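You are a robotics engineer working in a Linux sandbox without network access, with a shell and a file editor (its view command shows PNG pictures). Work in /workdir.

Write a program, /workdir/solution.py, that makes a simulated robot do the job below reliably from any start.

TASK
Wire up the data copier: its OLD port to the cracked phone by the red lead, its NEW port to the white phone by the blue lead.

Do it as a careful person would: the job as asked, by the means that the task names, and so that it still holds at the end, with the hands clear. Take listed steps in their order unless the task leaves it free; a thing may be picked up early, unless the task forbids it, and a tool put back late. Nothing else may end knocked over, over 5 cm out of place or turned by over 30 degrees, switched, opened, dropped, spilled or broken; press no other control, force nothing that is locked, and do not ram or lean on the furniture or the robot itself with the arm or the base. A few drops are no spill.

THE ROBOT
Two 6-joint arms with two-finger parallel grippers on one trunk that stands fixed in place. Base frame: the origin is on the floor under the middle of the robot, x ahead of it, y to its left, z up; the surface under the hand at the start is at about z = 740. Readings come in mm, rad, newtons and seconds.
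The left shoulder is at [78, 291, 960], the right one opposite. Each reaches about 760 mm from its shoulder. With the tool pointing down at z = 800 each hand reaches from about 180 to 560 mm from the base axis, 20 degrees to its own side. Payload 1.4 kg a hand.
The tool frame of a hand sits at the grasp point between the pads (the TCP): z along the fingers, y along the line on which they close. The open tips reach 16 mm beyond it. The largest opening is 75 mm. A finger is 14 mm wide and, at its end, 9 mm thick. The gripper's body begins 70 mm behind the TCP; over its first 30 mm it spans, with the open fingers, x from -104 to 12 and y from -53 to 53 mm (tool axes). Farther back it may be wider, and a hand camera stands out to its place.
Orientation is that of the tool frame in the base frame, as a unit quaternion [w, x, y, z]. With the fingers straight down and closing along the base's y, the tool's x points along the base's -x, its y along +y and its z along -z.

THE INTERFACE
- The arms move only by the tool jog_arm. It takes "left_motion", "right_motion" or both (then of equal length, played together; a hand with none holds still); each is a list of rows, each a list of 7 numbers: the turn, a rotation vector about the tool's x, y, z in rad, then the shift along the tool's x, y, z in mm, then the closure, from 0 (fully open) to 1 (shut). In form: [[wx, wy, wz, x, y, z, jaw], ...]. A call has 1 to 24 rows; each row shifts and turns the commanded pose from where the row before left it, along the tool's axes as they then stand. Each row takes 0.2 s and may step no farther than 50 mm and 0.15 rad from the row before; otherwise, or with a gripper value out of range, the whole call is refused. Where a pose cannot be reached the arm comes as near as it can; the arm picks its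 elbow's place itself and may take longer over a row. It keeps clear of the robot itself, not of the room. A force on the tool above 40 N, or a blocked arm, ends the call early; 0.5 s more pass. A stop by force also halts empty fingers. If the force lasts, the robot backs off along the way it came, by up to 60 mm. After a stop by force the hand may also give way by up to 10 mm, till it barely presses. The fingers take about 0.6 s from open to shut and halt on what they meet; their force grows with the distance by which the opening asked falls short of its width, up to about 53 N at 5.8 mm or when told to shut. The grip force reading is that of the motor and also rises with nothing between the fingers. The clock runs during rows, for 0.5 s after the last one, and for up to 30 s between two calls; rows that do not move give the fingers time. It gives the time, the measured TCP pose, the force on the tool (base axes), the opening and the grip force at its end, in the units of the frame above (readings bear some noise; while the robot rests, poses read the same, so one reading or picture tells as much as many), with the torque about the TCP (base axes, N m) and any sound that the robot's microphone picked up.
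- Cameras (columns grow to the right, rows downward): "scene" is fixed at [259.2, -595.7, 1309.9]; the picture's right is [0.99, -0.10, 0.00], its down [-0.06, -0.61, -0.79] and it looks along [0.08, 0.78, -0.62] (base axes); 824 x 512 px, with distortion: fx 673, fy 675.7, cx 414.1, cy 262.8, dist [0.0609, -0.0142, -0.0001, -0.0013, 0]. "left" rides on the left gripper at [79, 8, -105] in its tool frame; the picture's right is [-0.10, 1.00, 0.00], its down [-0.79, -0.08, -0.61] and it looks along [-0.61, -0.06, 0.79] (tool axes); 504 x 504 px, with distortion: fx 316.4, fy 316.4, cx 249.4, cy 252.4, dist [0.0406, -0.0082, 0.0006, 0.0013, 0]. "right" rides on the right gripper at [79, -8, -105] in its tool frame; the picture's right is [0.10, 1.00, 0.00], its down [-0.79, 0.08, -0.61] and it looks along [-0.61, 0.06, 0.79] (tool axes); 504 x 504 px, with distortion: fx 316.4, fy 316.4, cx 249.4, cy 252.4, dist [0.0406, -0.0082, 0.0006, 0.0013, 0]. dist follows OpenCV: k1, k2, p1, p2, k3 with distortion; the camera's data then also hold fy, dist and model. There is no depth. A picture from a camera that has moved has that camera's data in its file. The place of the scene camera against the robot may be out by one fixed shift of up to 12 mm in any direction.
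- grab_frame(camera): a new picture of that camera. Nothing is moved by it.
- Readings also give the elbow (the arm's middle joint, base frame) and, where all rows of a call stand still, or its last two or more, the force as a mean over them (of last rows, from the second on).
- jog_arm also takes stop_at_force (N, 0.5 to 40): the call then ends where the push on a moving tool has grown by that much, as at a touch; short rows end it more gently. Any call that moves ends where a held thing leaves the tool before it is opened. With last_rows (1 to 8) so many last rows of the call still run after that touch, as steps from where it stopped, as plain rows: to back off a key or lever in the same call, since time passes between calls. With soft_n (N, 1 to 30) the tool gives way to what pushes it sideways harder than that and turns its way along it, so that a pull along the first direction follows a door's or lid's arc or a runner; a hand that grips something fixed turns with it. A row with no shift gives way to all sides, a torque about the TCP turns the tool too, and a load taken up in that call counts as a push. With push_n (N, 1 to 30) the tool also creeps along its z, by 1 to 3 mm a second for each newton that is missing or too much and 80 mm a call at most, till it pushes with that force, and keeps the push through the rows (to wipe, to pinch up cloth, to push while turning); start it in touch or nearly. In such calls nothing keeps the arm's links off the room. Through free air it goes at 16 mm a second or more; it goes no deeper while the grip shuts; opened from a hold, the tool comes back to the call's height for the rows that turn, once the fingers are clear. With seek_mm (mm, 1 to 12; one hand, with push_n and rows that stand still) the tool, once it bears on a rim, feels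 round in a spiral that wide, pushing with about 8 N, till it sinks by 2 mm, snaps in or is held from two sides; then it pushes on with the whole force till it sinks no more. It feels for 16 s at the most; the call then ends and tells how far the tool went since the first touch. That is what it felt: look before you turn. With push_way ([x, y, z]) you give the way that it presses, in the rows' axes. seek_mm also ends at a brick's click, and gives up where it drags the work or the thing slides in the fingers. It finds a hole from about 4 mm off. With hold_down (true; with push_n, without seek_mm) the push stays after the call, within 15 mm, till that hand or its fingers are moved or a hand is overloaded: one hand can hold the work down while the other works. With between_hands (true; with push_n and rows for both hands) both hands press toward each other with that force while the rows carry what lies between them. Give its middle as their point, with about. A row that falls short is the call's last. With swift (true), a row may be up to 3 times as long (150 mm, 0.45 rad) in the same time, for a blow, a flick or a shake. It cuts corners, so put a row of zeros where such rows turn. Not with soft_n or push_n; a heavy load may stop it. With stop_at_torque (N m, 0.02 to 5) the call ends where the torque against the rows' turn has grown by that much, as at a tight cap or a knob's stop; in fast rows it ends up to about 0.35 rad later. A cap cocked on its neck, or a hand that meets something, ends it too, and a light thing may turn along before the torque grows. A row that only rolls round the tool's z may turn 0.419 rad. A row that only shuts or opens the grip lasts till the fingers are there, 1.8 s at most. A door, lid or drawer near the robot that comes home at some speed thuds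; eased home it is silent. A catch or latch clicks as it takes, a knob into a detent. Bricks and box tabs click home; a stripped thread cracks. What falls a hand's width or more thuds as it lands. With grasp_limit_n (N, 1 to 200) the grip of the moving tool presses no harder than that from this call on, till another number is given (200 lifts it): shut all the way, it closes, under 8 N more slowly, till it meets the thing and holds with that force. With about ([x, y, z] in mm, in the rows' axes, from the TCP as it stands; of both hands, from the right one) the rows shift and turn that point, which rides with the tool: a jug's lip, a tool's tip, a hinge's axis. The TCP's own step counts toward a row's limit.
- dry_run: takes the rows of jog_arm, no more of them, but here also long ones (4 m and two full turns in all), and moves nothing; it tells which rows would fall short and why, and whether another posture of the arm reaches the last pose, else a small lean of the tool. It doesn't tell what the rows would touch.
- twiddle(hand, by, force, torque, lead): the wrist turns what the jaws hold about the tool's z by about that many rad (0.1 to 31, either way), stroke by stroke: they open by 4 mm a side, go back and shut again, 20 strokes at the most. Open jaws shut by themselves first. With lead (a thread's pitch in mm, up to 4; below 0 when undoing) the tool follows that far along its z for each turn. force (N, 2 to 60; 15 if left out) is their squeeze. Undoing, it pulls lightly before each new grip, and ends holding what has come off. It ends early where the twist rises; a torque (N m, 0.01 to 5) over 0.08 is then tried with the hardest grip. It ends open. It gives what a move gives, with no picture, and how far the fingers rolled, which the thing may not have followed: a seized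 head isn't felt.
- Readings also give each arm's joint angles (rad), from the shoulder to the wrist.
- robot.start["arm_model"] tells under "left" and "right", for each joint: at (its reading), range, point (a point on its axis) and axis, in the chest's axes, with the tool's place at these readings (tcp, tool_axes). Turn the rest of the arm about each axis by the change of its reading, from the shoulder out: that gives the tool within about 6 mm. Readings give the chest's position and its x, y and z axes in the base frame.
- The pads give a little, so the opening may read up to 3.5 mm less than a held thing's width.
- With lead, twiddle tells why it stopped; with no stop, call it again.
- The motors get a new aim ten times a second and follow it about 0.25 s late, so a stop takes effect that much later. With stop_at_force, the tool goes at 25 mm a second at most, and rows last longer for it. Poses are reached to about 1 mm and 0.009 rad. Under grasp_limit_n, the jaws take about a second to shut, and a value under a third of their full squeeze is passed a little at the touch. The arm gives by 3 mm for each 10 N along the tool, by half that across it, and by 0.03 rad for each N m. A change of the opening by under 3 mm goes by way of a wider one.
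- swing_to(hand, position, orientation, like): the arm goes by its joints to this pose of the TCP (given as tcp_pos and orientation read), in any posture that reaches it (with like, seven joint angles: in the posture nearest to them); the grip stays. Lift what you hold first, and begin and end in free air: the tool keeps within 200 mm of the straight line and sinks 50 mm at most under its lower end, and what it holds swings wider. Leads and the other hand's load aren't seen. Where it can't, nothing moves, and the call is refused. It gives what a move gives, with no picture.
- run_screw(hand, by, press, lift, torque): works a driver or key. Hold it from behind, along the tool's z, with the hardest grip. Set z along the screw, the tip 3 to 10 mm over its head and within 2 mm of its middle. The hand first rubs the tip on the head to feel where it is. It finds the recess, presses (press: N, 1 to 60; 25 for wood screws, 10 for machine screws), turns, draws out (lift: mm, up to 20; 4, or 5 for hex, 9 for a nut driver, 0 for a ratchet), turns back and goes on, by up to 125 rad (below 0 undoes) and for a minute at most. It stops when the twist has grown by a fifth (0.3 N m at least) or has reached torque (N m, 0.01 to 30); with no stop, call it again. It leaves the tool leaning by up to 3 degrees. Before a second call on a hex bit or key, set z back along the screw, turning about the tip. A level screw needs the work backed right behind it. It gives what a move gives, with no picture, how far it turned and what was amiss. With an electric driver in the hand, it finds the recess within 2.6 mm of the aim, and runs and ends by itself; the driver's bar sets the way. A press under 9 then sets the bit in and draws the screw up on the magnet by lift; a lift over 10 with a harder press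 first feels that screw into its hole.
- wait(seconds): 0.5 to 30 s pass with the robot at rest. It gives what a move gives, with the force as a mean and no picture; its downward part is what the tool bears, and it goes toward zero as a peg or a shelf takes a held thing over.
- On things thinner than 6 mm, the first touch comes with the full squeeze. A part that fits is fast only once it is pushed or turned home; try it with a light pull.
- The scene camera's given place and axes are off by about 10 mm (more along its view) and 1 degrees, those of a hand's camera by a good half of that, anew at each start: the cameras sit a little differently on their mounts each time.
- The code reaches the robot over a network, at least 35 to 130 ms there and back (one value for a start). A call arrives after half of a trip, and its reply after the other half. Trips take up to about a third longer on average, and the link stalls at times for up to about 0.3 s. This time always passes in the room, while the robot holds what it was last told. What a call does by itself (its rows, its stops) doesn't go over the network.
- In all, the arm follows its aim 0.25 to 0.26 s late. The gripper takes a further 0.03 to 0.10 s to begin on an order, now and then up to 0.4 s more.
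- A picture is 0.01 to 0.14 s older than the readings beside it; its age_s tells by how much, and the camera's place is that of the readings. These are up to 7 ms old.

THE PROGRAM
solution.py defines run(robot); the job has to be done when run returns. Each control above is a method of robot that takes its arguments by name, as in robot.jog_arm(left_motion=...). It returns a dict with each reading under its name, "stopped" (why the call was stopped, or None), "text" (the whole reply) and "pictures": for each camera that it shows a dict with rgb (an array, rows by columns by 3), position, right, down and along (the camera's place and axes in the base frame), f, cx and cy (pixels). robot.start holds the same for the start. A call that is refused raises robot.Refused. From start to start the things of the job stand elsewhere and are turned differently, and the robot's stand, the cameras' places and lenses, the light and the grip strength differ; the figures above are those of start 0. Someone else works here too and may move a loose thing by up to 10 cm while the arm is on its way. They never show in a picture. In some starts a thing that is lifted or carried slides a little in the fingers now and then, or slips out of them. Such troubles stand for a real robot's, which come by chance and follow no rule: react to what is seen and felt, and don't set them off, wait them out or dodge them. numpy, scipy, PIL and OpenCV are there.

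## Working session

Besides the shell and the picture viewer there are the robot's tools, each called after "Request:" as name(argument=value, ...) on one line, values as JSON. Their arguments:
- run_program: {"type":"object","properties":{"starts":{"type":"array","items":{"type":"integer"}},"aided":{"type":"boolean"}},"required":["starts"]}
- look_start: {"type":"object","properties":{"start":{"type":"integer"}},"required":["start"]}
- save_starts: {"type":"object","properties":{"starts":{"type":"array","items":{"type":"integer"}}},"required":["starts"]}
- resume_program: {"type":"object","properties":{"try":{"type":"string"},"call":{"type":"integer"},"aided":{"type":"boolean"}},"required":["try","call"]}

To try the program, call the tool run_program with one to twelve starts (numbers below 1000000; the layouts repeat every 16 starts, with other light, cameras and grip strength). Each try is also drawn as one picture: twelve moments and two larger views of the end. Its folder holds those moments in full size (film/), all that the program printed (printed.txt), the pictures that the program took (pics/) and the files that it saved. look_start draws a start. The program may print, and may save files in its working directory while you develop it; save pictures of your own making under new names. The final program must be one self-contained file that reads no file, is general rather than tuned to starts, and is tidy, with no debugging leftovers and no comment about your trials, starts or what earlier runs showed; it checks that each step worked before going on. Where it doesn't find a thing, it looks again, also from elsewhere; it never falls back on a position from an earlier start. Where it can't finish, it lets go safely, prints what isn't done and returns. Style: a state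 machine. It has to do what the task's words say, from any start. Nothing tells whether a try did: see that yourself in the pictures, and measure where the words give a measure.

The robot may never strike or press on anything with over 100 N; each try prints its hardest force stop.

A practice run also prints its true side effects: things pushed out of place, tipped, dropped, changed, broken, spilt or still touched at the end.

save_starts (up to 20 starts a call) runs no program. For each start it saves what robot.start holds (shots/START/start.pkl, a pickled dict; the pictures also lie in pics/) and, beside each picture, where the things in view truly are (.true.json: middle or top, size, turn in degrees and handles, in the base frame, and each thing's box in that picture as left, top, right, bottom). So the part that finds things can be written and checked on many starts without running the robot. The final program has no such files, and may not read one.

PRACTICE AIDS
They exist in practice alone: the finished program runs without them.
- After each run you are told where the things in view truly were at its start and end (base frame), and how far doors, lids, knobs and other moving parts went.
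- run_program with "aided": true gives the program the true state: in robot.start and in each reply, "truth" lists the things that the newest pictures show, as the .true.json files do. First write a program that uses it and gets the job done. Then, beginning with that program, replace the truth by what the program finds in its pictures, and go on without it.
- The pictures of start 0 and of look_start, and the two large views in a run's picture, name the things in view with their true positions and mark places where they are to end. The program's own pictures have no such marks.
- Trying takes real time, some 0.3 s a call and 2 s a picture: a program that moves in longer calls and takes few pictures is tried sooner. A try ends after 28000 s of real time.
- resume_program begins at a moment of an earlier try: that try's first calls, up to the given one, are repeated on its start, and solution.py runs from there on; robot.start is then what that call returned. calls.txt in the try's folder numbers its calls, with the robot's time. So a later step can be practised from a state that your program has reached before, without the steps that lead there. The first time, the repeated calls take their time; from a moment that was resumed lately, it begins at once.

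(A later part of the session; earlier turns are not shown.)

```bash
cd /workdir; cat world.py sight.py
```

```text
from vis import *
from models import *
from arm import *
import copy
from collections import namedtuple

Plug = namedtuple('Plug', 'kind colour device port partner')
PLUGS = {
    'wide red plug': Plug(WIDE, RED, 'copier', (0, 32, 38.8), 'small red plug'),
    'small red plug': Plug(SMALL, RED, 'cracked phone', (0, 0, 33.7), 'wide red plug'),
    'wide blue plug': Plug(WIDE, BLUE, 'copier', (0, -32, 38.8), 'small blue plug'),
    'small blue plug': Plug(SMALL, BLUE, 'white phone', (0, 0, 33.7), 'wide blue plug'),
}
DEVICES = ('copier', 'cracked phone', 'white phone')
SIDES = ('left', 'right')
SOLIDS = {'plate': plate_solids(), 'copier': copier_solids(),
          'cracked phone': phone_solids(BLACK), 'white phone': phone_solids(WHITE),
          **{name: plug_solids(plug.kind, plug.colour) for name, plug in PLUGS.items()}}
ARM_PARTS = [(side, part) for side in SIDES for part in ('joints', 'base', 'play', 'mount')]
BLOCKS = {name: np.arange(6 * i, 6 * i + 6) for i, name in enumerate([*ARM_PARTS, *SOLIDS])}


def spread(mm, degrees):
    """Standard deviations of a pose, from one or three numbers each for shift and turn."""
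    return np.r_[np.broadcast_to(mm, 3), np.broadcast_to(degrees, 3) * DEGREE]


PLAY = spread(1.2, 0.25)


def carry_over(pose):
    """Turns a small step of a frame into the step of another that sits at pose within it."""
    back = inverse(pose)
    matrix = np.kron(np.eye(2), back[:3, :3])
    matrix[:3, 3:] = np.cross(back[:3, 3], back[:3, :3].T).T
    return matrix


def told_pose(reply, side):
    w, x, y, z = reply[side + '_orientation']
    return frame(reply[side + '_tcp_pos'], Rot.from_quat([x, y, z, w]).as_matrix())


class World:
    """One Kalman filter over the arms' errors, the cameras' mounts and the poses of the things.

    The pose of the held plug is kept in the frame of the tool at work, all others in the base frame.
    """

    def __init__(self, start):
        self.chains = {side: Chain(start, side) for side in SIDES}
        self.side, self.held, self.seated, self.last_tool = 'right', None, set(), None
        self.poses, self.joints, self.joint_errors, self.openings = {}, {}, {}, {}
        self.doubt = np.eye(6 * len(BLOCKS))
        self.place('plate', frame(start['chest position']), spread(2, 0.1))
        for side, chain in self.chains.items():
            self.joints[side], self.joint_errors[side] = chain.zero, np.zeros(6)
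            self.forget((side, 'joints'), np.full(6, 2.5 * DEGREE))
            self.place((side, 'base'), frame(chain.points[0]), spread(8, 1.5))
            self.place((side, 'play'), np.eye(4), PLAY)
            mount = inverse(told_pose(start, side)) @ Picture(start['pictures'][side]).told
            self.place((side, 'mount'), mount, spread((5, 5, 9), 0.6))
            self.follow(side, start)

    def copy(self):
        """A twin on which a guess can be tried."""
        twin = copy.copy(self)
        twin.poses, twin.joint_errors, twin.doubt = dict(self.poses), dict(self.joint_errors), self.doubt.copy()
        return twin

    def adopt(self, twin):
        vars(self).update(vars(twin))

    def forget(self, name, sigma):
        self.doubt[BLOCKS[name]] = self.doubt[:, BLOCKS[name]] = 0
        self.loosen(name, sigma)

    def loosen(self, name, sigma):
        self.doubt[BLOCKS[name], BLOCKS[name]] += sigma ** 2

    def place(self, name, pose, sigma):
        self.poses[name] = pose
        self.forget(name, sigma)

    def follow(self, side, reply):
        """Takes in an arm's readings; the farther it went, the less its last play tells."""
        joints = np.array(reply[side + '_joint angles'])[self.chains[side].live]
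        kept, play = 0.9 * np.exp(-np.abs(joints - self.joints[side]).max() / 0.3), (side, 'play')
        self.joints[side], self.openings[side] = joints, reply[side + '_width']
        self.poses[play] = nudge(np.eye(4), kept * offset(np.eye(4), self.poses[play]))
        self.doubt[BLOCKS[play]] *= kept
        self.doubt[:, BLOCKS[play]] *= kept
        self.loosen(play, PLAY * np.sqrt(1 - kept ** 2))

    def stand(self, side):
        """How the arm truly stands against its model."""
        return self.poses[side, 'base'] @ frame(-self.chains[side].points[0])

    def tool(self, side=None, joints=None):
        """The true pose of a tool, by default of the one at work and as it now stands."""
        side = side or self.side
        joints = self.joints[side] if joints is None else joints
        return self.stand(side) @ self.chains[side].pose(joints + self.joint_errors[side]) @ self.poses[side, 'play']

    def camera(self):
        return self.tool() @ self.poses[self.side, 'mount']

    def pose(self, name):
        return self.tool() @ self.poses[name] if name == self.held else self.poses[name]

    def port(self, name):
        """The pose of this plug when it is home."""
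        return self.poses[PLUGS[name].device] @ frame(PLUGS[name].port)

    def joints_for(self, side, tool):
        """The joint readings at which the tool truly has this pose, and how far they miss it."""
        chain, target = self.chains[side], inverse(self.stand(side)) @ tool @ inverse(self.poses[side, 'play'])
        joints, miss = chain.solve(target, chain.facing(target[:3, 3]))
        return joints - self.joint_errors[side], miss

    def scene(self):
        """The names of the known things, and their solids and poses."""
        names = [name for name in SOLIDS if name in self.poses]
        things = [(SOLIDS[name], self.pose(name)) for name in names]
        return names + ['hand'], things + [(hand_solids(self.openings[self.side]), self.tool())]

    def outline(self, picture, wanted, spacing):
        names, things = self.scene()
        indices = [names.index(name) for name in wanted if name in names]
        points = outline_points(picture, self.camera(), things, indices, spacing)
        points['name'] = np.array(names)[points['thing']]
        return points

    def slopes(self, picture, points):
        """How each outline point moves along its normal with each number of the filter."""
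        side, tool, to_camera = self.side, self.tool(), inverse(self.camera())
        by_tool = np.zeros((6, len(self.doubt)))
        by_tool[:, BLOCKS[side, 'joints']] = self.chains[side].jacobian(self.joints[side] + self.joint_errors[side])[1]
        by_tool[:, BLOCKS[side, 'base']] = carry_over(inverse(self.poses[side, 'base']) @ tool)
        by_tool[:, BLOCKS[side, 'play']] = np.eye(6)
        by_arm = carry_over(self.poses[side, 'mount']) @ by_tool
        slopes = np.zeros((len(points['name']), len(self.doubt)))
        for name in sorted(set(points['name'])):
            mine = np.flatnonzero(points['name'] == name)
            pose = to_camera @ (tool if name == 'hand' else self.pose(name))
            seen = apply(pose, points['local'][mine])
            slope = edge_slopes(picture, seen, points['normal'][mine])
            by_camera = -np.c_[slope, np.cross(seen, slope)]
            if name not in ('hand', self.held):
                slopes[mine] = by_camera @ by_arm
            slopes[np.ix_(mine, BLOCKS[side, 'mount'])] = by_camera
            if name != 'hand':
                slope = slope @ pose[:3, :3]
                slopes[np.ix_(mine, BLOCKS[name])] = np.c_[slope, np.cross(points['local'][mine], slope)]
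        return slopes

    def shift(self, step):
        for side in SIDES:
            self.joint_errors[side] = self.joint_errors[side] + step[BLOCKS[side, 'joints']]
        for name in self.poses:
            self.poses[name] = nudge(self.poses[name], step[BLOCKS[name]])

    def fit(self, picture, wanted, search=0, reaches=(5, 3, 2, 2)):
        """Fits the outlines of the wanted things to the picture; gives their weight and the share that fits.

        With search, the outline is first shifted as a whole by up to that many pixels. A plug is
        fitted alone, with the camera held still, and its blurred rim may be wider or narrower all round.
        """
        alone = wanted[0] in PLUGS
        free = BLOCKS[wanted[0]] if alone else np.arange(BLOCKS[DEVICES[-1]][-1] + 1)
        prior = np.eye(len(free) + 1) * (4 if alone else 1e6)
        prior[:-1, :-1] = np.linalg.inv(self.doubt[np.ix_(free, free)])
        gone, whole = np.zeros(len(prior)), np.zeros(len(self.doubt))
        for reach in ([None] if search else []) + list(reaches):
            points = self.outline(picture, wanted, (2.0 if alone else 3.0) if reach else 5.0)
            if len(points['name']) < 8:
                return 0.0, 0.0
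            if reach:
                errors, sure = find_edges(picture, points, reach)
            else:
                errors, sure, reach = points['normal'] @ best_shift(picture, points, search), 1.0, 10
            slopes, step = np.c_[self.slopes(picture, points)[:, free], np.ones(len(errors))], np.zeros(len(gone))
            for turn in range(5):
                outlier = ((errors - slopes @ step) / (0.3 * reach)) ** 2 if turn else 0
                weights = points['weight'] * sure / (1 + outlier) / (0.5 * reach) ** 2
                knowledge = prior + slopes.T @ (slopes * weights[:, None])
                step = np.linalg.solve(knowledge, slopes.T @ (weights * errors) - prior @ gone)
            gone[:-1] += step[:-1]
            whole[free] = step[:-1]
            self.shift(whole)
        self.doubt[np.ix_(free, free)] = np.linalg.inv(knowledge)[:-1, :-1]
        fits = (np.abs(errors - slopes @ step) < 1.0) & (sure > 0.3)
        trace.last = points, errors - slopes @ step, sure
        return float(points['weight'].sum()), float(np.average(fits, weights=points['weight']))
from world import *

LYING = spread((5, 5, 0.7), (5, 3, 12))
IN_PORT = spread((3, 0.5, 0.5), 1.5)
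IN_HAND = spread(1.5, 0.5)
SLID = spread((6, 1.5, 6), (0.7, 12, 0.7))


def on_height(picture, camera, pixels, z):
    """Where the rays through these pixels meet a level plane."""
    ways = picture.rays(pixels) @ camera[:3, :3].T
    return camera[:3, 3] + ways * ((z - camera[2, 3]) / np.minimum(ways[:, 2], -1e-3))[:, None]


def silhouette(picture, pose, solids):
    """A mask of the pixels that these solids cover, at this pose in the camera's frame."""
    mask = np.zeros(picture.size[::-1], np.uint8)
    for solid in solids:
        corners = apply(pose, solid.vertices)
        if corners[:, 2].min() > 5:
            cv2.fillConvexPoly(mask, cv2.convexHull((picture.project(corners) * 8).round().astype(np.int32)), 1, shift=3)
    return mask > 0


def copier_guesses(picture, camera):
    """Poses of the copier that would explain its red OLD and blue NEW label side by side, the best first."""
    cell, found = 4.0, []
    grid = np.stack([*np.mgrid[-120:121, -120:121] * cell, np.full((241, 241), 60.0)], axis=-1)
    for yaw in np.arange(36) * np.pi / 18:
        table = level(450, -80, TABLE_Z, yaw)
        seen = apply(inverse(camera) @ table, grid.reshape(-1, 3))
        pixels = np.where(seen[:, 2:] > 50, picture.project(seen), -9).reshape(241, 241, 2).astype(np.float32)
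        red, blue = (cv2.blur(cv2.remap(picture.masks[colour].astype(np.float32), pixels, None, cv2.INTER_LINEAR), (13, 7))
                     for colour in (RED, BLUE))
        pairs = np.roll(red, -8, axis=1) * np.roll(blue, 8, axis=1)
        best = np.unravel_index(pairs.argmax(), pairs.shape)
        found.append((pairs[best], table @ frame((grid[best][0] - 16.5, grid[best][1], 0))))
    guesses = []
    for score, pose in sorted(found, key=lambda guess: -guess[0]):
        if score > 0.04 and all(np.linalg.norm(offset(pose, other) * (1, 1, 0, 0, 0, 50)) > 35 for other in guesses):
            guesses.append(pose)
    return guesses[:3]


def best_guess(world, picture, name, poses, sigma, search=0, reaches=(6, 4, 3, 2, 2)):
    """Fits a thing from each of these poses; gives the best score and the world that goes with it."""
    best = 0.0, world
    for pose in poses:
        twin = world.copy()
        twin.place(name, pose, sigma)
        weight, share = twin.fit(picture, [name], search, reaches)
        best = max(best, (share * weight / (weight + 3), twin), key=lambda tried: tried[0])
    return best


def sight_hand(world, picture):
    """Finds how the camera truly sits on its hand from the outline of the fingers; tells whether that worked."""
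    mount, tried = (world.side, 'mount'), []
    for depth in (0, 7, -7, 14, -14, 21, -21):
        twin = world.copy()
        twin.poses[mount] = world.poses[mount] @ frame((0, 0, depth))
        tried.append((twin.fit(picture, ['hand'], 55, (10, 6, 4, 3, 2, 2))[1], twin))
    share, twin = max(tried, key=lambda guess: guess[0])
    trace('hand', world.side, share, deg(offset(world.poses[mount], twin.poses[mount])))
    if share > 0.7:
        world.adopt(twin)
    return share > 0.7


def sight_devices(world, picture):
    """Finds the devices that are not yet known: the copier by its labels, the phones in the row beside it."""
    if 'copier' not in world.poses:
        guesses = copier_guesses(picture, world.camera())
        score, twin = best_guess(world, picture, 'copier', guesses, spread((30, 30, 0.01), (0.01, 0.01, 6)), 10, (8, 6, 4, 3, 2, 2))
        trace('copier', score)
        if score < 0.55:
            return
        world.adopt(twin)
    for way in (1, -1):
        row = [world.poses['copier'] @ frame((0, way * y, 0)) for y in range(135, 300, 50)]
        known = [name for name in DEVICES[1:] if name in world.poses]
        if any(way * offset(world.poses['copier'], world.poses[name])[1] > 0 for name in known):
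            continue
        tried = {name: best_guess(world, picture, name, row, spread((15, 25, 0.01), (0.01, 0.01, 2)), 25, (4, 3, 2, 2))
                 for name in DEVICES[1:]}
        name = max(tried, key=lambda name: tried[name][0])
        trace(name, [round(t[0], 2) for t in tried.values()], name in tried[name][1].poses and deg(offset(tried[name][1].poses['copier'], tried[name][1].poses[name])))
        if name not in known and tried[name][0] > max(0.6, min(score for score, _ in tried.values()) + 0.1):
            world.adopt(tried[name][1])


def sight_plate(world, picture):
    """Measures where the edge of the arms' plate runs against the devices."""
    twin = world.copy()
    weight, share = twin.fit(picture, ['plate'], 35, (10, 5, 3, 2))
    trace('plate', weight, share, (inverse(world.poses['plate']) @ world.poses['copier'])[:2, 3], (inverse(twin.poses['plate']) @ twin.poses['copier'])[:2, 3])
    if weight > 5 and share > 0.6:
        world.adopt(twin)


def register(world, picture):
    """Finds the camera's true pose from the devices; tells whether that worked.

    If the readings mislead, they are trusted less and less, and the pose at the last picture is tried as well.
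    """
    play = world.side, 'play'
    for name in DEVICES:
        world.loosen(name, spread((0.15, 0.15, 0), (0, 0, 0.05)))
    points = world.outline(picture, DEVICES, 8.0)
    if points['weight'].sum() < 10:
        return False
    slopes = world.slopes(picture, points)
    guesses = [(surprise, world.tool()) for surprise in (0, 4, 10)]
    if world.last_tool is not None and np.linalg.norm(offset(world.last_tool, world.tool())) < 25:
        guesses.insert(2, (3, world.last_tool))
    best = 0.5, None
    for surprise, tool in guesses:
        twin = world.copy()
        twin.poses[play] = world.poses[play] @ inverse(world.tool()) @ tool
        twin.loosen(play, surprise * PLAY)
        doubt = np.sqrt(np.percentile(np.sum(slopes @ twin.doubt * slopes, axis=1), 80))
        search = np.clip(2.5 * doubt, 6, 90)
        weight, share = twin.fit(picture, DEVICES, search, (12, 8, 5, 3, 2, 2) if search > 20 else (5, 3, 2, 2))
        trace.fit = round(search), round(weight), round(share, 2)
        if surprise: trace('  surprise', surprise, trace.fit, best[0])
        best = max(best, (share - 0.2 * bool(surprise), twin), key=lambda tried: tried[0])
        if best[0] > 0.65:
            break
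    if best[1]:
        world.adopt(best[1])
        world.last_tool = world.tool()
    if not best[1]: trace('not registered', trace.fit)
    return bool(best[1])


def plug_patches(world, picture, colour):
    """The mask of a lead's colour, and the middles of those patches that are too thick for its cord."""
    camera, mask = world.camera(), picture.masks[colour].copy()
    printed = [solid for solid in SOLIDS['copier'] if solid.finish in (RED, BLUE, IGNORE)]
    mask &= ~silhouette(picture, inverse(camera) @ world.poses['copier'], printed)
    for name in world.seated:
        mask &= ~silhouette(picture, inverse(camera) @ world.poses[name], SOLIDS[name])
    depth = (on_height(picture, camera, np.c_[columns, rows], TABLE_Z + 5) - camera[:3, 3]) @ camera[:3, 2]
    radius = cv2.distanceTransform(mask.astype(np.uint8), cv2.DIST_L2, 5)[rows, columns] * depth / picture.focal[0]
    thick = np.zeros(mask.shape, np.uint8)
    thick[rows, columns] = (radius > 4.0) & (depth < 480)
    middles = cv2.connectedComponentsWithStats(cv2.dilate(thick, np.ones((3, 3), np.uint8)))[3]
    return mask, middles[1:]


def lying_guesses(world, picture, name, mask, pixel):
    """The two poses on the table in which the plug best explains the patch at this pixel."""
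    kind, camera, solids = PLUGS[name].kind, world.camera(), SOLIDS[name]
    middle, scored = on_height(picture, camera, pixel, TABLE_Z + kind.height / 2)[0], []
    for yaw in np.arange(24) * np.pi / 12:
        pose = level(*middle, yaw) @ frame((kind.length / 2, 0, 0))
        body, shell, tail = (silhouette(picture, inverse(camera) @ pose, part) for part in (solids[:1], solids[1:2], solids[2:]))
        cover = [np.count_nonzero(mask & part) / (np.count_nonzero(part) + 3) for part in (body, tail & ~body, shell & ~body)]
        scored.append((cover[0] + 0.3 * cover[1] - 0.2 * cover[2], pose))
    return [pose for score, pose in sorted(scored, key=lambda guess: -guess[0])[:2] if score > 0.6]


def in_view(world, picture, name):
    """Whether the whole plug lies within the picture."""
    corners = apply(inverse(world.camera()) @ world.pose(name), np.vstack([solid.vertices for solid in SOLIDS[name][:3]]))
    pixels = picture.project(corners)
    return corners[:, 2].min() > 20 and pixels.min() > 4 and (pixels < picture.size - 5).all()


def sight_lying(world, picture, colour):
    """Finds the plugs of a lead that lie on the table; gives the names of those that were seen well."""
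    loose = [name for name, plug in PLUGS.items() if plug.colour == colour and name not in (world.held, *world.seated)]
    bare = world.copy()
    for name in loose:
        bare.poses.pop(name, None)
    mask, patches = plug_patches(bare, picture, colour)
    found = {}
    for pixel in patches:
        tried = [(*best_guess(bare, picture, name, lying_guesses(bare, picture, name, mask, pixel), LYING), name) for name in loose]
        score, twin, name = max(tried, key=lambda guess: guess[0])
        if score > 0.3: trace(' patch', pixel.round(), [(n, round(s, 2)) for s, _, n in tried])
        if score > found.get(name, (0.66,))[0] and in_view(twin, picture, name):
            found[name] = score, twin.poses[name]
    for name, (_, pose) in found.items():
        world.place(name, pose, LYING)
        trace.plug(world, name)
    return set(found)


def sight_near(world, picture, name, pose, sigma, search=0):
    """Fits a plug that should be near this pose; tells whether it is there."""
    score, twin = best_guess(world, picture, name, [pose], sigma, search, (4, 3, 2, 2))
    trace.score = round(score, 2)
    if score > 0.62:
        world.adopt(twin)
    return score > 0.62


def sight_held(world, picture, hold):
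    """Fits the held plug where it sat in the fingers, or nearby if it has plainly slid; tells whether it is seen."""
    score, twin = best_guess(world, picture, world.held, [hold], IN_HAND, 0, (4, 3, 2, 2))
    if score < 0.8:
        other, slid = best_guess(world, picture, world.held, [hold], SLID, 15, (4, 3, 2, 2))
        if other > max(0.75, score + 0.15):
            score, twin = other, slid
    trace.score = round(score, 2)
    if score > 0.62:
        world.adopt(twin)
    return score > 0.62
```

```bash
cd /workdir; cat rig.py arm.py models.py dev.py trace.py.txt
```

```text
from plan import *

STIFFNESS = np.array([80, 80, 80, 11, 11, 11]) * 1000.0  # of the joints, N mm for each rad


class Setback(Exception):
    """A step did not work as it should."""


class Hand:
    """One arm. Its moves are given as true poses and sent as rows along straight lines of its joints."""

    def __init__(self, robot, world, side):
        self.robot, self.world, self.side, self.chain = robot, world, side, world.chains[side]
        self.command, self.lag = world.joints[side], np.zeros(6)
        self.jaw, self.heard = 0.0, ''

    @property
    def joints(self):
        return self.world.joints[self.side]

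    @property
    def width(self):
        return self.world.openings[self.side]

    def play(self, way, pace):
        """Sends the command through these joints, by pace mm a row at most; gives the reason if it was stopped."""
        poses = [self.chain.pose(self.command)]
        for first, last in zip([self.command] + way, way):
            line = [self.chain.pose(joints) for joints in np.linspace(first, last, 9)]
            steps = np.array([offset(a, b) for a, b in zip(line, line[1:])])
            rows = 8 * max(np.linalg.norm(steps[:, :3], axis=1).max() / pace, np.linalg.norm(steps[:, 3:], axis=1).max() / 0.13)
            poses += [self.chain.pose(joints) for joints in np.linspace(first, last, int(rows) + 2)[1:]]
        rows = [[*map(float, np.roll(offset(a, b), 3)), self.jaw] for a, b in zip(poses, poses[1:])]
        self.command = way[-1]
        for first in range(0, len(rows), 24):
            reply = self.robot.jog_arm(**{self.side + '_motion': rows[first:first + 24]})
            self.world.follow(self.side, reply)
            self.heard += str(reply.get('heard', ''))
            if reply['stopped']:
                self.command, self.lag = self.joints, np.zeros(6)
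                return reply['stopped']
            if 'out of reach' in reply['text']:
                self.command = self.joints + self.lag
                return 'out of reach' if first + 24 < len(rows) else None
        return None

    def set_opening(self, opening):
        self.jaw = float(1 - opening / 75)
        self.play([self.command] * 2, 10)

    def travel(self, goal, pace=35):
        """Goes to these joints through free air."""
        way = route(self.world, self.side, goal, max(self.width, 75 * (1 - self.jaw)))
        if way is None:
            raise Setback('there is no clear way')
        self.lag = np.zeros(6)
        stopped = self.play(way, pace)
        trace('travel', self.side, trace.route, 'err', deg(offset(self.world.tool(self.side, goal), self.world.tool(self.side))))
        if stopped:
            raise Setback('the arm was stopped on its way')
        if np.linalg.norm(offset(self.chain.pose(goal), self.chain.pose(self.joints)) * (1, 1, 1, 200, 200, 200)) > 14:
            self.command = self.joints

    def go(self, tool, pace=35):
        self.travel(self.world.joints_for(self.side, tool)[0], pace)

    def command_for(self, tool, force=(0, 0, 0), point=(0, 0, 0)):
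        """The command under which the soft joints hold the tool at this pose while a point of it pushes."""
        joints = self.world.joints_for(self.side, tool)[0]
        slopes = self.chain.jacobian(joints + self.world.joint_errors[self.side])[1]
        force = tool[:3, :3].T @ force
        low, high = self.chain.limits.T
        return np.clip(joints + self.lag + slopes.T @ np.r_[force, np.cross(point, force)] / STIFFNESS, low, high)

    def steer(self, tool, pace=8):
        """Makes a short move in free air, and learns by how much the joints trail their command."""
        stopped = self.play([self.command_for(tool)], pace)
        self.lag = np.clip(self.command - self.joints, -0.08, 0.08)
        return stopped
from vis import *
class Chain:
    """Forward and inverse kinematics of one arm."""
    def __init__(self, start, side):
        model = start['arm_model'][side]
        self.live = [i for i, (low, high) in enumerate(model['range']) if high > low]
        chest = frame(start['chest position'], axes_from(start['chest axes']))
        self.points = apply(chest, np.array(model['point'])[self.live])
        self.axes = np.array(model['axis'])[self.live] @ chest[:3, :3].T
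        self.axes /= np.linalg.norm(self.axes, axis=1)[:, None]
        self.zero = np.array(model['at'])[self.live]
        self.limits = np.array(model['range'])[self.live]
        self.tool = chest @ frame(model['tcp'], axes_from(model['tool_axes']))
    def walk(self, joints):
        moved, points, axes = np.eye(4), [], []
        for point, axis, angle in zip(self.points, self.axes, joints - self.zero):
            points.append(apply(moved, point))
            axes.append(moved[:3, :3] @ axis)
            turn = rotation(axis * angle)
            moved = moved @ frame(point - turn @ point, turn)
        return moved @ self.tool, np.array(points), np.array(axes)
    def pose(self, joints):
        return self.walk(joints)[0]
    def jacobian(self, joints):
        """The tool's pose and its motion, in its own axes, for each joint's turn."""
        tool, points, axes = self.walk(joints)
        return tool, np.hstack([np.cross(axes, tool[:3, 3] - points) @ tool[:3, :3], axes @ tool[:3, :3]]).T
    def facing(self, point):
        """A middling posture whose arm points toward this place."""
        now, wanted = self.tool[:2, 3] - self.points[0, :2], point[:2] - self.points[0, :2]
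        turn = np.arctan2(now[0] * wanted[1] - now[1] * wanted[0], now @ wanted)
        return np.array([self.zero[0] + turn * self.axes[0, 2], 0.6, 1.6, 0.5, 1.57, 0.0])
    def solve(self, target, guess):
        joints, scale = np.array(guess, float), np.array([1, 1, 1, 200, 200, 200])
        for _ in range(30):
            tool, slopes = self.jacobian(joints)
            error, slopes = offset(tool, target) * scale, slopes * scale[:, None]
            if np.abs(error).max() < 0.01:
                break
            step = np.linalg.solve(slopes.T @ slopes + 25 * np.eye(6), slopes.T @ error)
            joints += step * min(1, 0.3 / np.abs(step).max())
        return joints, float(np.abs(error).max())
from vis import *
from collections import namedtuple

def span(middle, half):
    return middle - half, middle + half

def copier_solids():
    """Origin: on the table under the middle of the port face; x points into the device."""
    solids = [Solid(box((0, 88.8), span(0, 64.8), (0, 59.9), 1.5, 1.5), BLACK, 0.5),
              Solid(box((-0.05, 0), span(0, 63.4), (2.0, 58.6)), WHITE)]
    for y, colour in ((32, RED), (-32, BLUE)):
        solids += [Solid(box((-0.1, 0), span(y, 25.0), (21.1, 56.6), 2.8, upright=0), colour),
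                   Solid(box((-0.15, 0), span(y, 22.9), (23.2, 54.5), 1.5, upright=0), WHITE),
                   Solid(box((-0.2, 0), span(y, 6.7), span(38.8, 2.9)), BLACK, 3),
                   Solid(box((-0.2, 0), span(y, 15), (3.5, 20.2)), IGNORE, 0),
                   Solid(box((3.7, 29.3), span(y, 24.7), (59.9, 60), 2.5), colour)]
    return solids

def phone_solids(finish):
    """A phone in its holder. Origin: on the table under its port; x points into the phone."""
    solids = [Solid(box((6.5, 153.6), span(0, 45.5), (0, 6.2)), METAL, 0.3),
              Solid(box((14.5, 140), span(0, 29.5), (6.2, 27.2)), BLACK),
              Solid(box((0, 155.5), span(0, 37.8), (27.2, 40.6), 9.9, 1.5), finish),
              Solid(box((3.8, 149.8), span(0, 34.1), (40.6, 40.7)), SCREEN)]
    if finish == BLACK:
        solids += [Solid(box((-0.1, 0), span(0, 5.8), span(33.7, 3.0)), WHITE, 3),
                   Solid(box((-0.2, 0), span(0, 4.3), span(33.7, 1.3)), BLACK, 3)]
    else:
        solids += [Solid(box((-0.2, 0), span(0, 5.0), span(33.7, 1.85)), BLACK, 5)]
    for side in (1, -1):
        solids += [Solid(box((66.3, 104.8), (side * 38.2, side * 44.7), (6.2, 37.3)), BLACK),
                   Solid(box((69.4, 91.3), (side * 45.5, side * 67.7), (0, 3.2)), METAL)]
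    return solids

def plate_solids():
    """The plate on which the arms stand, in the chest's frame; its front is cut into pieces that fit into a view."""
    heights = (-166, -102)
    front = [Solid(box((145, 162), span(y, 35), heights), BLACK, 0.3) for y in range(-385, 420, 70)]
    return [Solid(box((-160, 145), span(0, 420), heights), BLACK, 0)] + front

PlugKind = namedtuple('PlugKind', 'length width height shell_length shell_width shell_height grip')
WIDE = PlugKind(30, 17, 9, 10, 12, 4.5, 21)
SMALL = PlugKind(26, 13, 8, 8, 8.3, 2.6, 11)

def plug_solids(kind, colour):
    """Origin: the middle of the shoulder between body and metal shell; x points to the tip."""
    turn = np.arange(10) * np.pi / 5
    def rod(x0, r0, x1, r1):
        return np.vstack([np.c_[np.full(10, x), r * np.cos(turn), r * np.sin(turn)] for x, r in ((x0, r0), (x1, r1))])
    return [Solid(box((-kind.length, 0), span(0, kind.width / 2), span(0, kind.height / 2), 2.4, 2.4, upright=0), colour),
            Solid(box((0, kind.shell_length), span(0, kind.shell_width / 2), span(0, kind.shell_height / 2)), METAL, 0.3),
            Solid(rod(-kind.length, 3.3, -kind.length - 8, 2.5), colour, 0.5),
            Solid(rod(-kind.length - 8, 2.6, -kind.length - 14, 3.0), colour, 0)]

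FINGER_SECTIONS = [(16, 7, -5.3, 2.7), (-11, 7, -26, 7.4), (-55, 7, -57, 25.2), (-58, 7, -104, 25)]

def hand_solids(opening):
    """The fingers, from sections (z, rear x, front x, thickness), and the gripper's body, in the tool frame."""
    solids = [Solid(box((-104, 12), (-65, 65), (-110, -55)), IGNORE, 0)]
    for side in (1, -1):
        for i in range(3):
            corners = [(x, side * (opening / 2 + y), z) for z, rear, front, thick in FINGER_SECTIONS[i:i + 2]
                       for x in (rear, front) for y in (0, thick)]
            solids.append(Solid(corners, FINGER, (1, 0.3, 0)[i]))
    return solids
class Spy:
    def __init__(s,robot):
        s.r=robot;s.start=robot.start;s.Refused=robot.Refused;s.log=[('start',robot.start)];s.n=0;s.truth={};s.last=robot.start
    def __getattr__(s,name):
        def call(**k):
            r=getattr(s.r,name)(**k);r['args']=k;s.log.append((name,r));s.n+=bool(r.get('pictures'))
            for t in r.get('truth',[]):s.truth[t['name']]=t
            if 'left_width' in r:s.last=r
            if r.get('stopped') or r.get('heard'):trace('  !!',(r.get('stopped') or '').replace('stopped in ','').replace('the commanded pose is now the measured one',''),r.get('heard') or '')
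            for l in r['text'].split('\n'):
                if 'out of reach' in l:trace('  !!',l[:200])
            return r
        return call
plain_run=run
def thaw(robot,run,call):
    """The job as it stood at that call of an earlier run."""
    import glob
    return thaw2(pickle.load(open(f'/workdir/runs/{run}/states.pkl','rb'))[call],robot)
def thaw2(st,robot=None):
    j=Job.__new__(Job);vars(j).update(st['job']);j.robot=robot;j.world=w=World.__new__(World);vars(w).update(st['world'])
    w.chains={}
    for k,v in st['chains'].items():w.chains[k]=Chain.__new__(Chain);vars(w.chains[k]).update(v)
    j.hands={}
    for k,v in st['hands'].items():j.hands[k]=Hand(robot,w,k);vars(j.hands[k]).update(v)
    j.grip=j.grip and Grip(*j.grip);j.towing=getattr(j,'towing',None) and Tow(*j.towing);j.faults=[Grip(*g) for g in getattr(j,'faults',[])]
    return j,st['state']
def run(robot):
    trace.spy=Spy(robot);trace.out=open('dev.txt','w')
    try: plain_run(trace.spy)
    finally: pickle.dump(trace.spy.log,open('log.pkl','wb'));pickle.dump(trace.states,open('states.pkl','wb'));trace('END t',trace.spy.last['t'],'cpu',time.process_time());trace.out.close()
import pickle, time, numpy as np
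np.set_printoptions(precision=1,suppress=True,linewidth=200)
def deg(v): return np.asarray(v)*[1,1,1,57.3,57.3,57.3]
class Trace:
    spy=None;fit=None;score=None;route=None;out=None
    def __call__(s,*a):
        if s.spy: print(f'c{len(s.spy.log)-1} p{s.spy.n}',*[round(x,2) if isinstance(x,float) else x for x in a],file=s.out,flush=True)
        else: print(*a)
    states={}
    def state(s,j,state):
        import copy
        s('STATE',state.__name__,j.name)
        if not s.spy:return
        job={k:v for k,v in vars(j).items() if k not in('robot','world','hands')};job['grip']=j.grip and tuple(j.grip);job['towing']=j.towing and tuple(j.towing);job['faults']=[tuple(g) for g in j.faults]
        s.states[len(s.spy.log)-1]=copy.deepcopy(dict(state=state.__name__,job=job,world={k:v for k,v in vars(j.world).items() if k!='chains'},chains={k:vars(c) for k,c in j.world.chains.items()},hands={k:{a:b for a,b in vars(h).items() if a not in('robot','world','chain')} for k,h in j.hands.items()}))
    def truth(s,name):
        t=s.spy and s.spy.truth.get(name);return t and(*t['centre'],(t.get('yaw',0)+270)%360-180,t.get('tilt'))
    def plug(s,w,name):
        k=PLUGS[name].kind;P=w.pose(name)
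        s('   ',name,apply(P,((k.shell_length-k.length-8)/2,0,0)),Rot.from_matrix(P[:3,:3]).as_euler('ZYX',degrees=True),s.truth(name) or '')
    def grip(s,j):
        T=j.grip.tool;s('  grip',j.name,j.grip.side,'tilt',round(np.degrees(np.arcsin(-T[2,0]))),'turn',round(np.degrees(np.arctan2(-T[0,1],T[1,1]))),'tow',bool(j.towing),apply(inverse(j.world.poses['copier']),[j.world.poses[n][:3,3] for n in (j.name,PLUGS[j.name].partner) if n in j.world.poses])[:,:2].ravel().round())
    def held(s,j):
        w=j.world;H=w.poses[j.name];r=s.spy.last
        s('   tip',deg(offset(w.port(j.name),w.tool()@H@frame((PLUGS[j.name].kind.shell_length,0,0)))),'H',H[[0,2],3],round(np.degrees(np.arctan2(H[2,0],-H[0,0])),1),s.fit[2],s.score,'F',(np.array(r[w.side+'_contact_force'])@w.poses['copier'][:3,:3]).round(),(s.truth(j.name) or [''])[-1])
trace=Trace()
```

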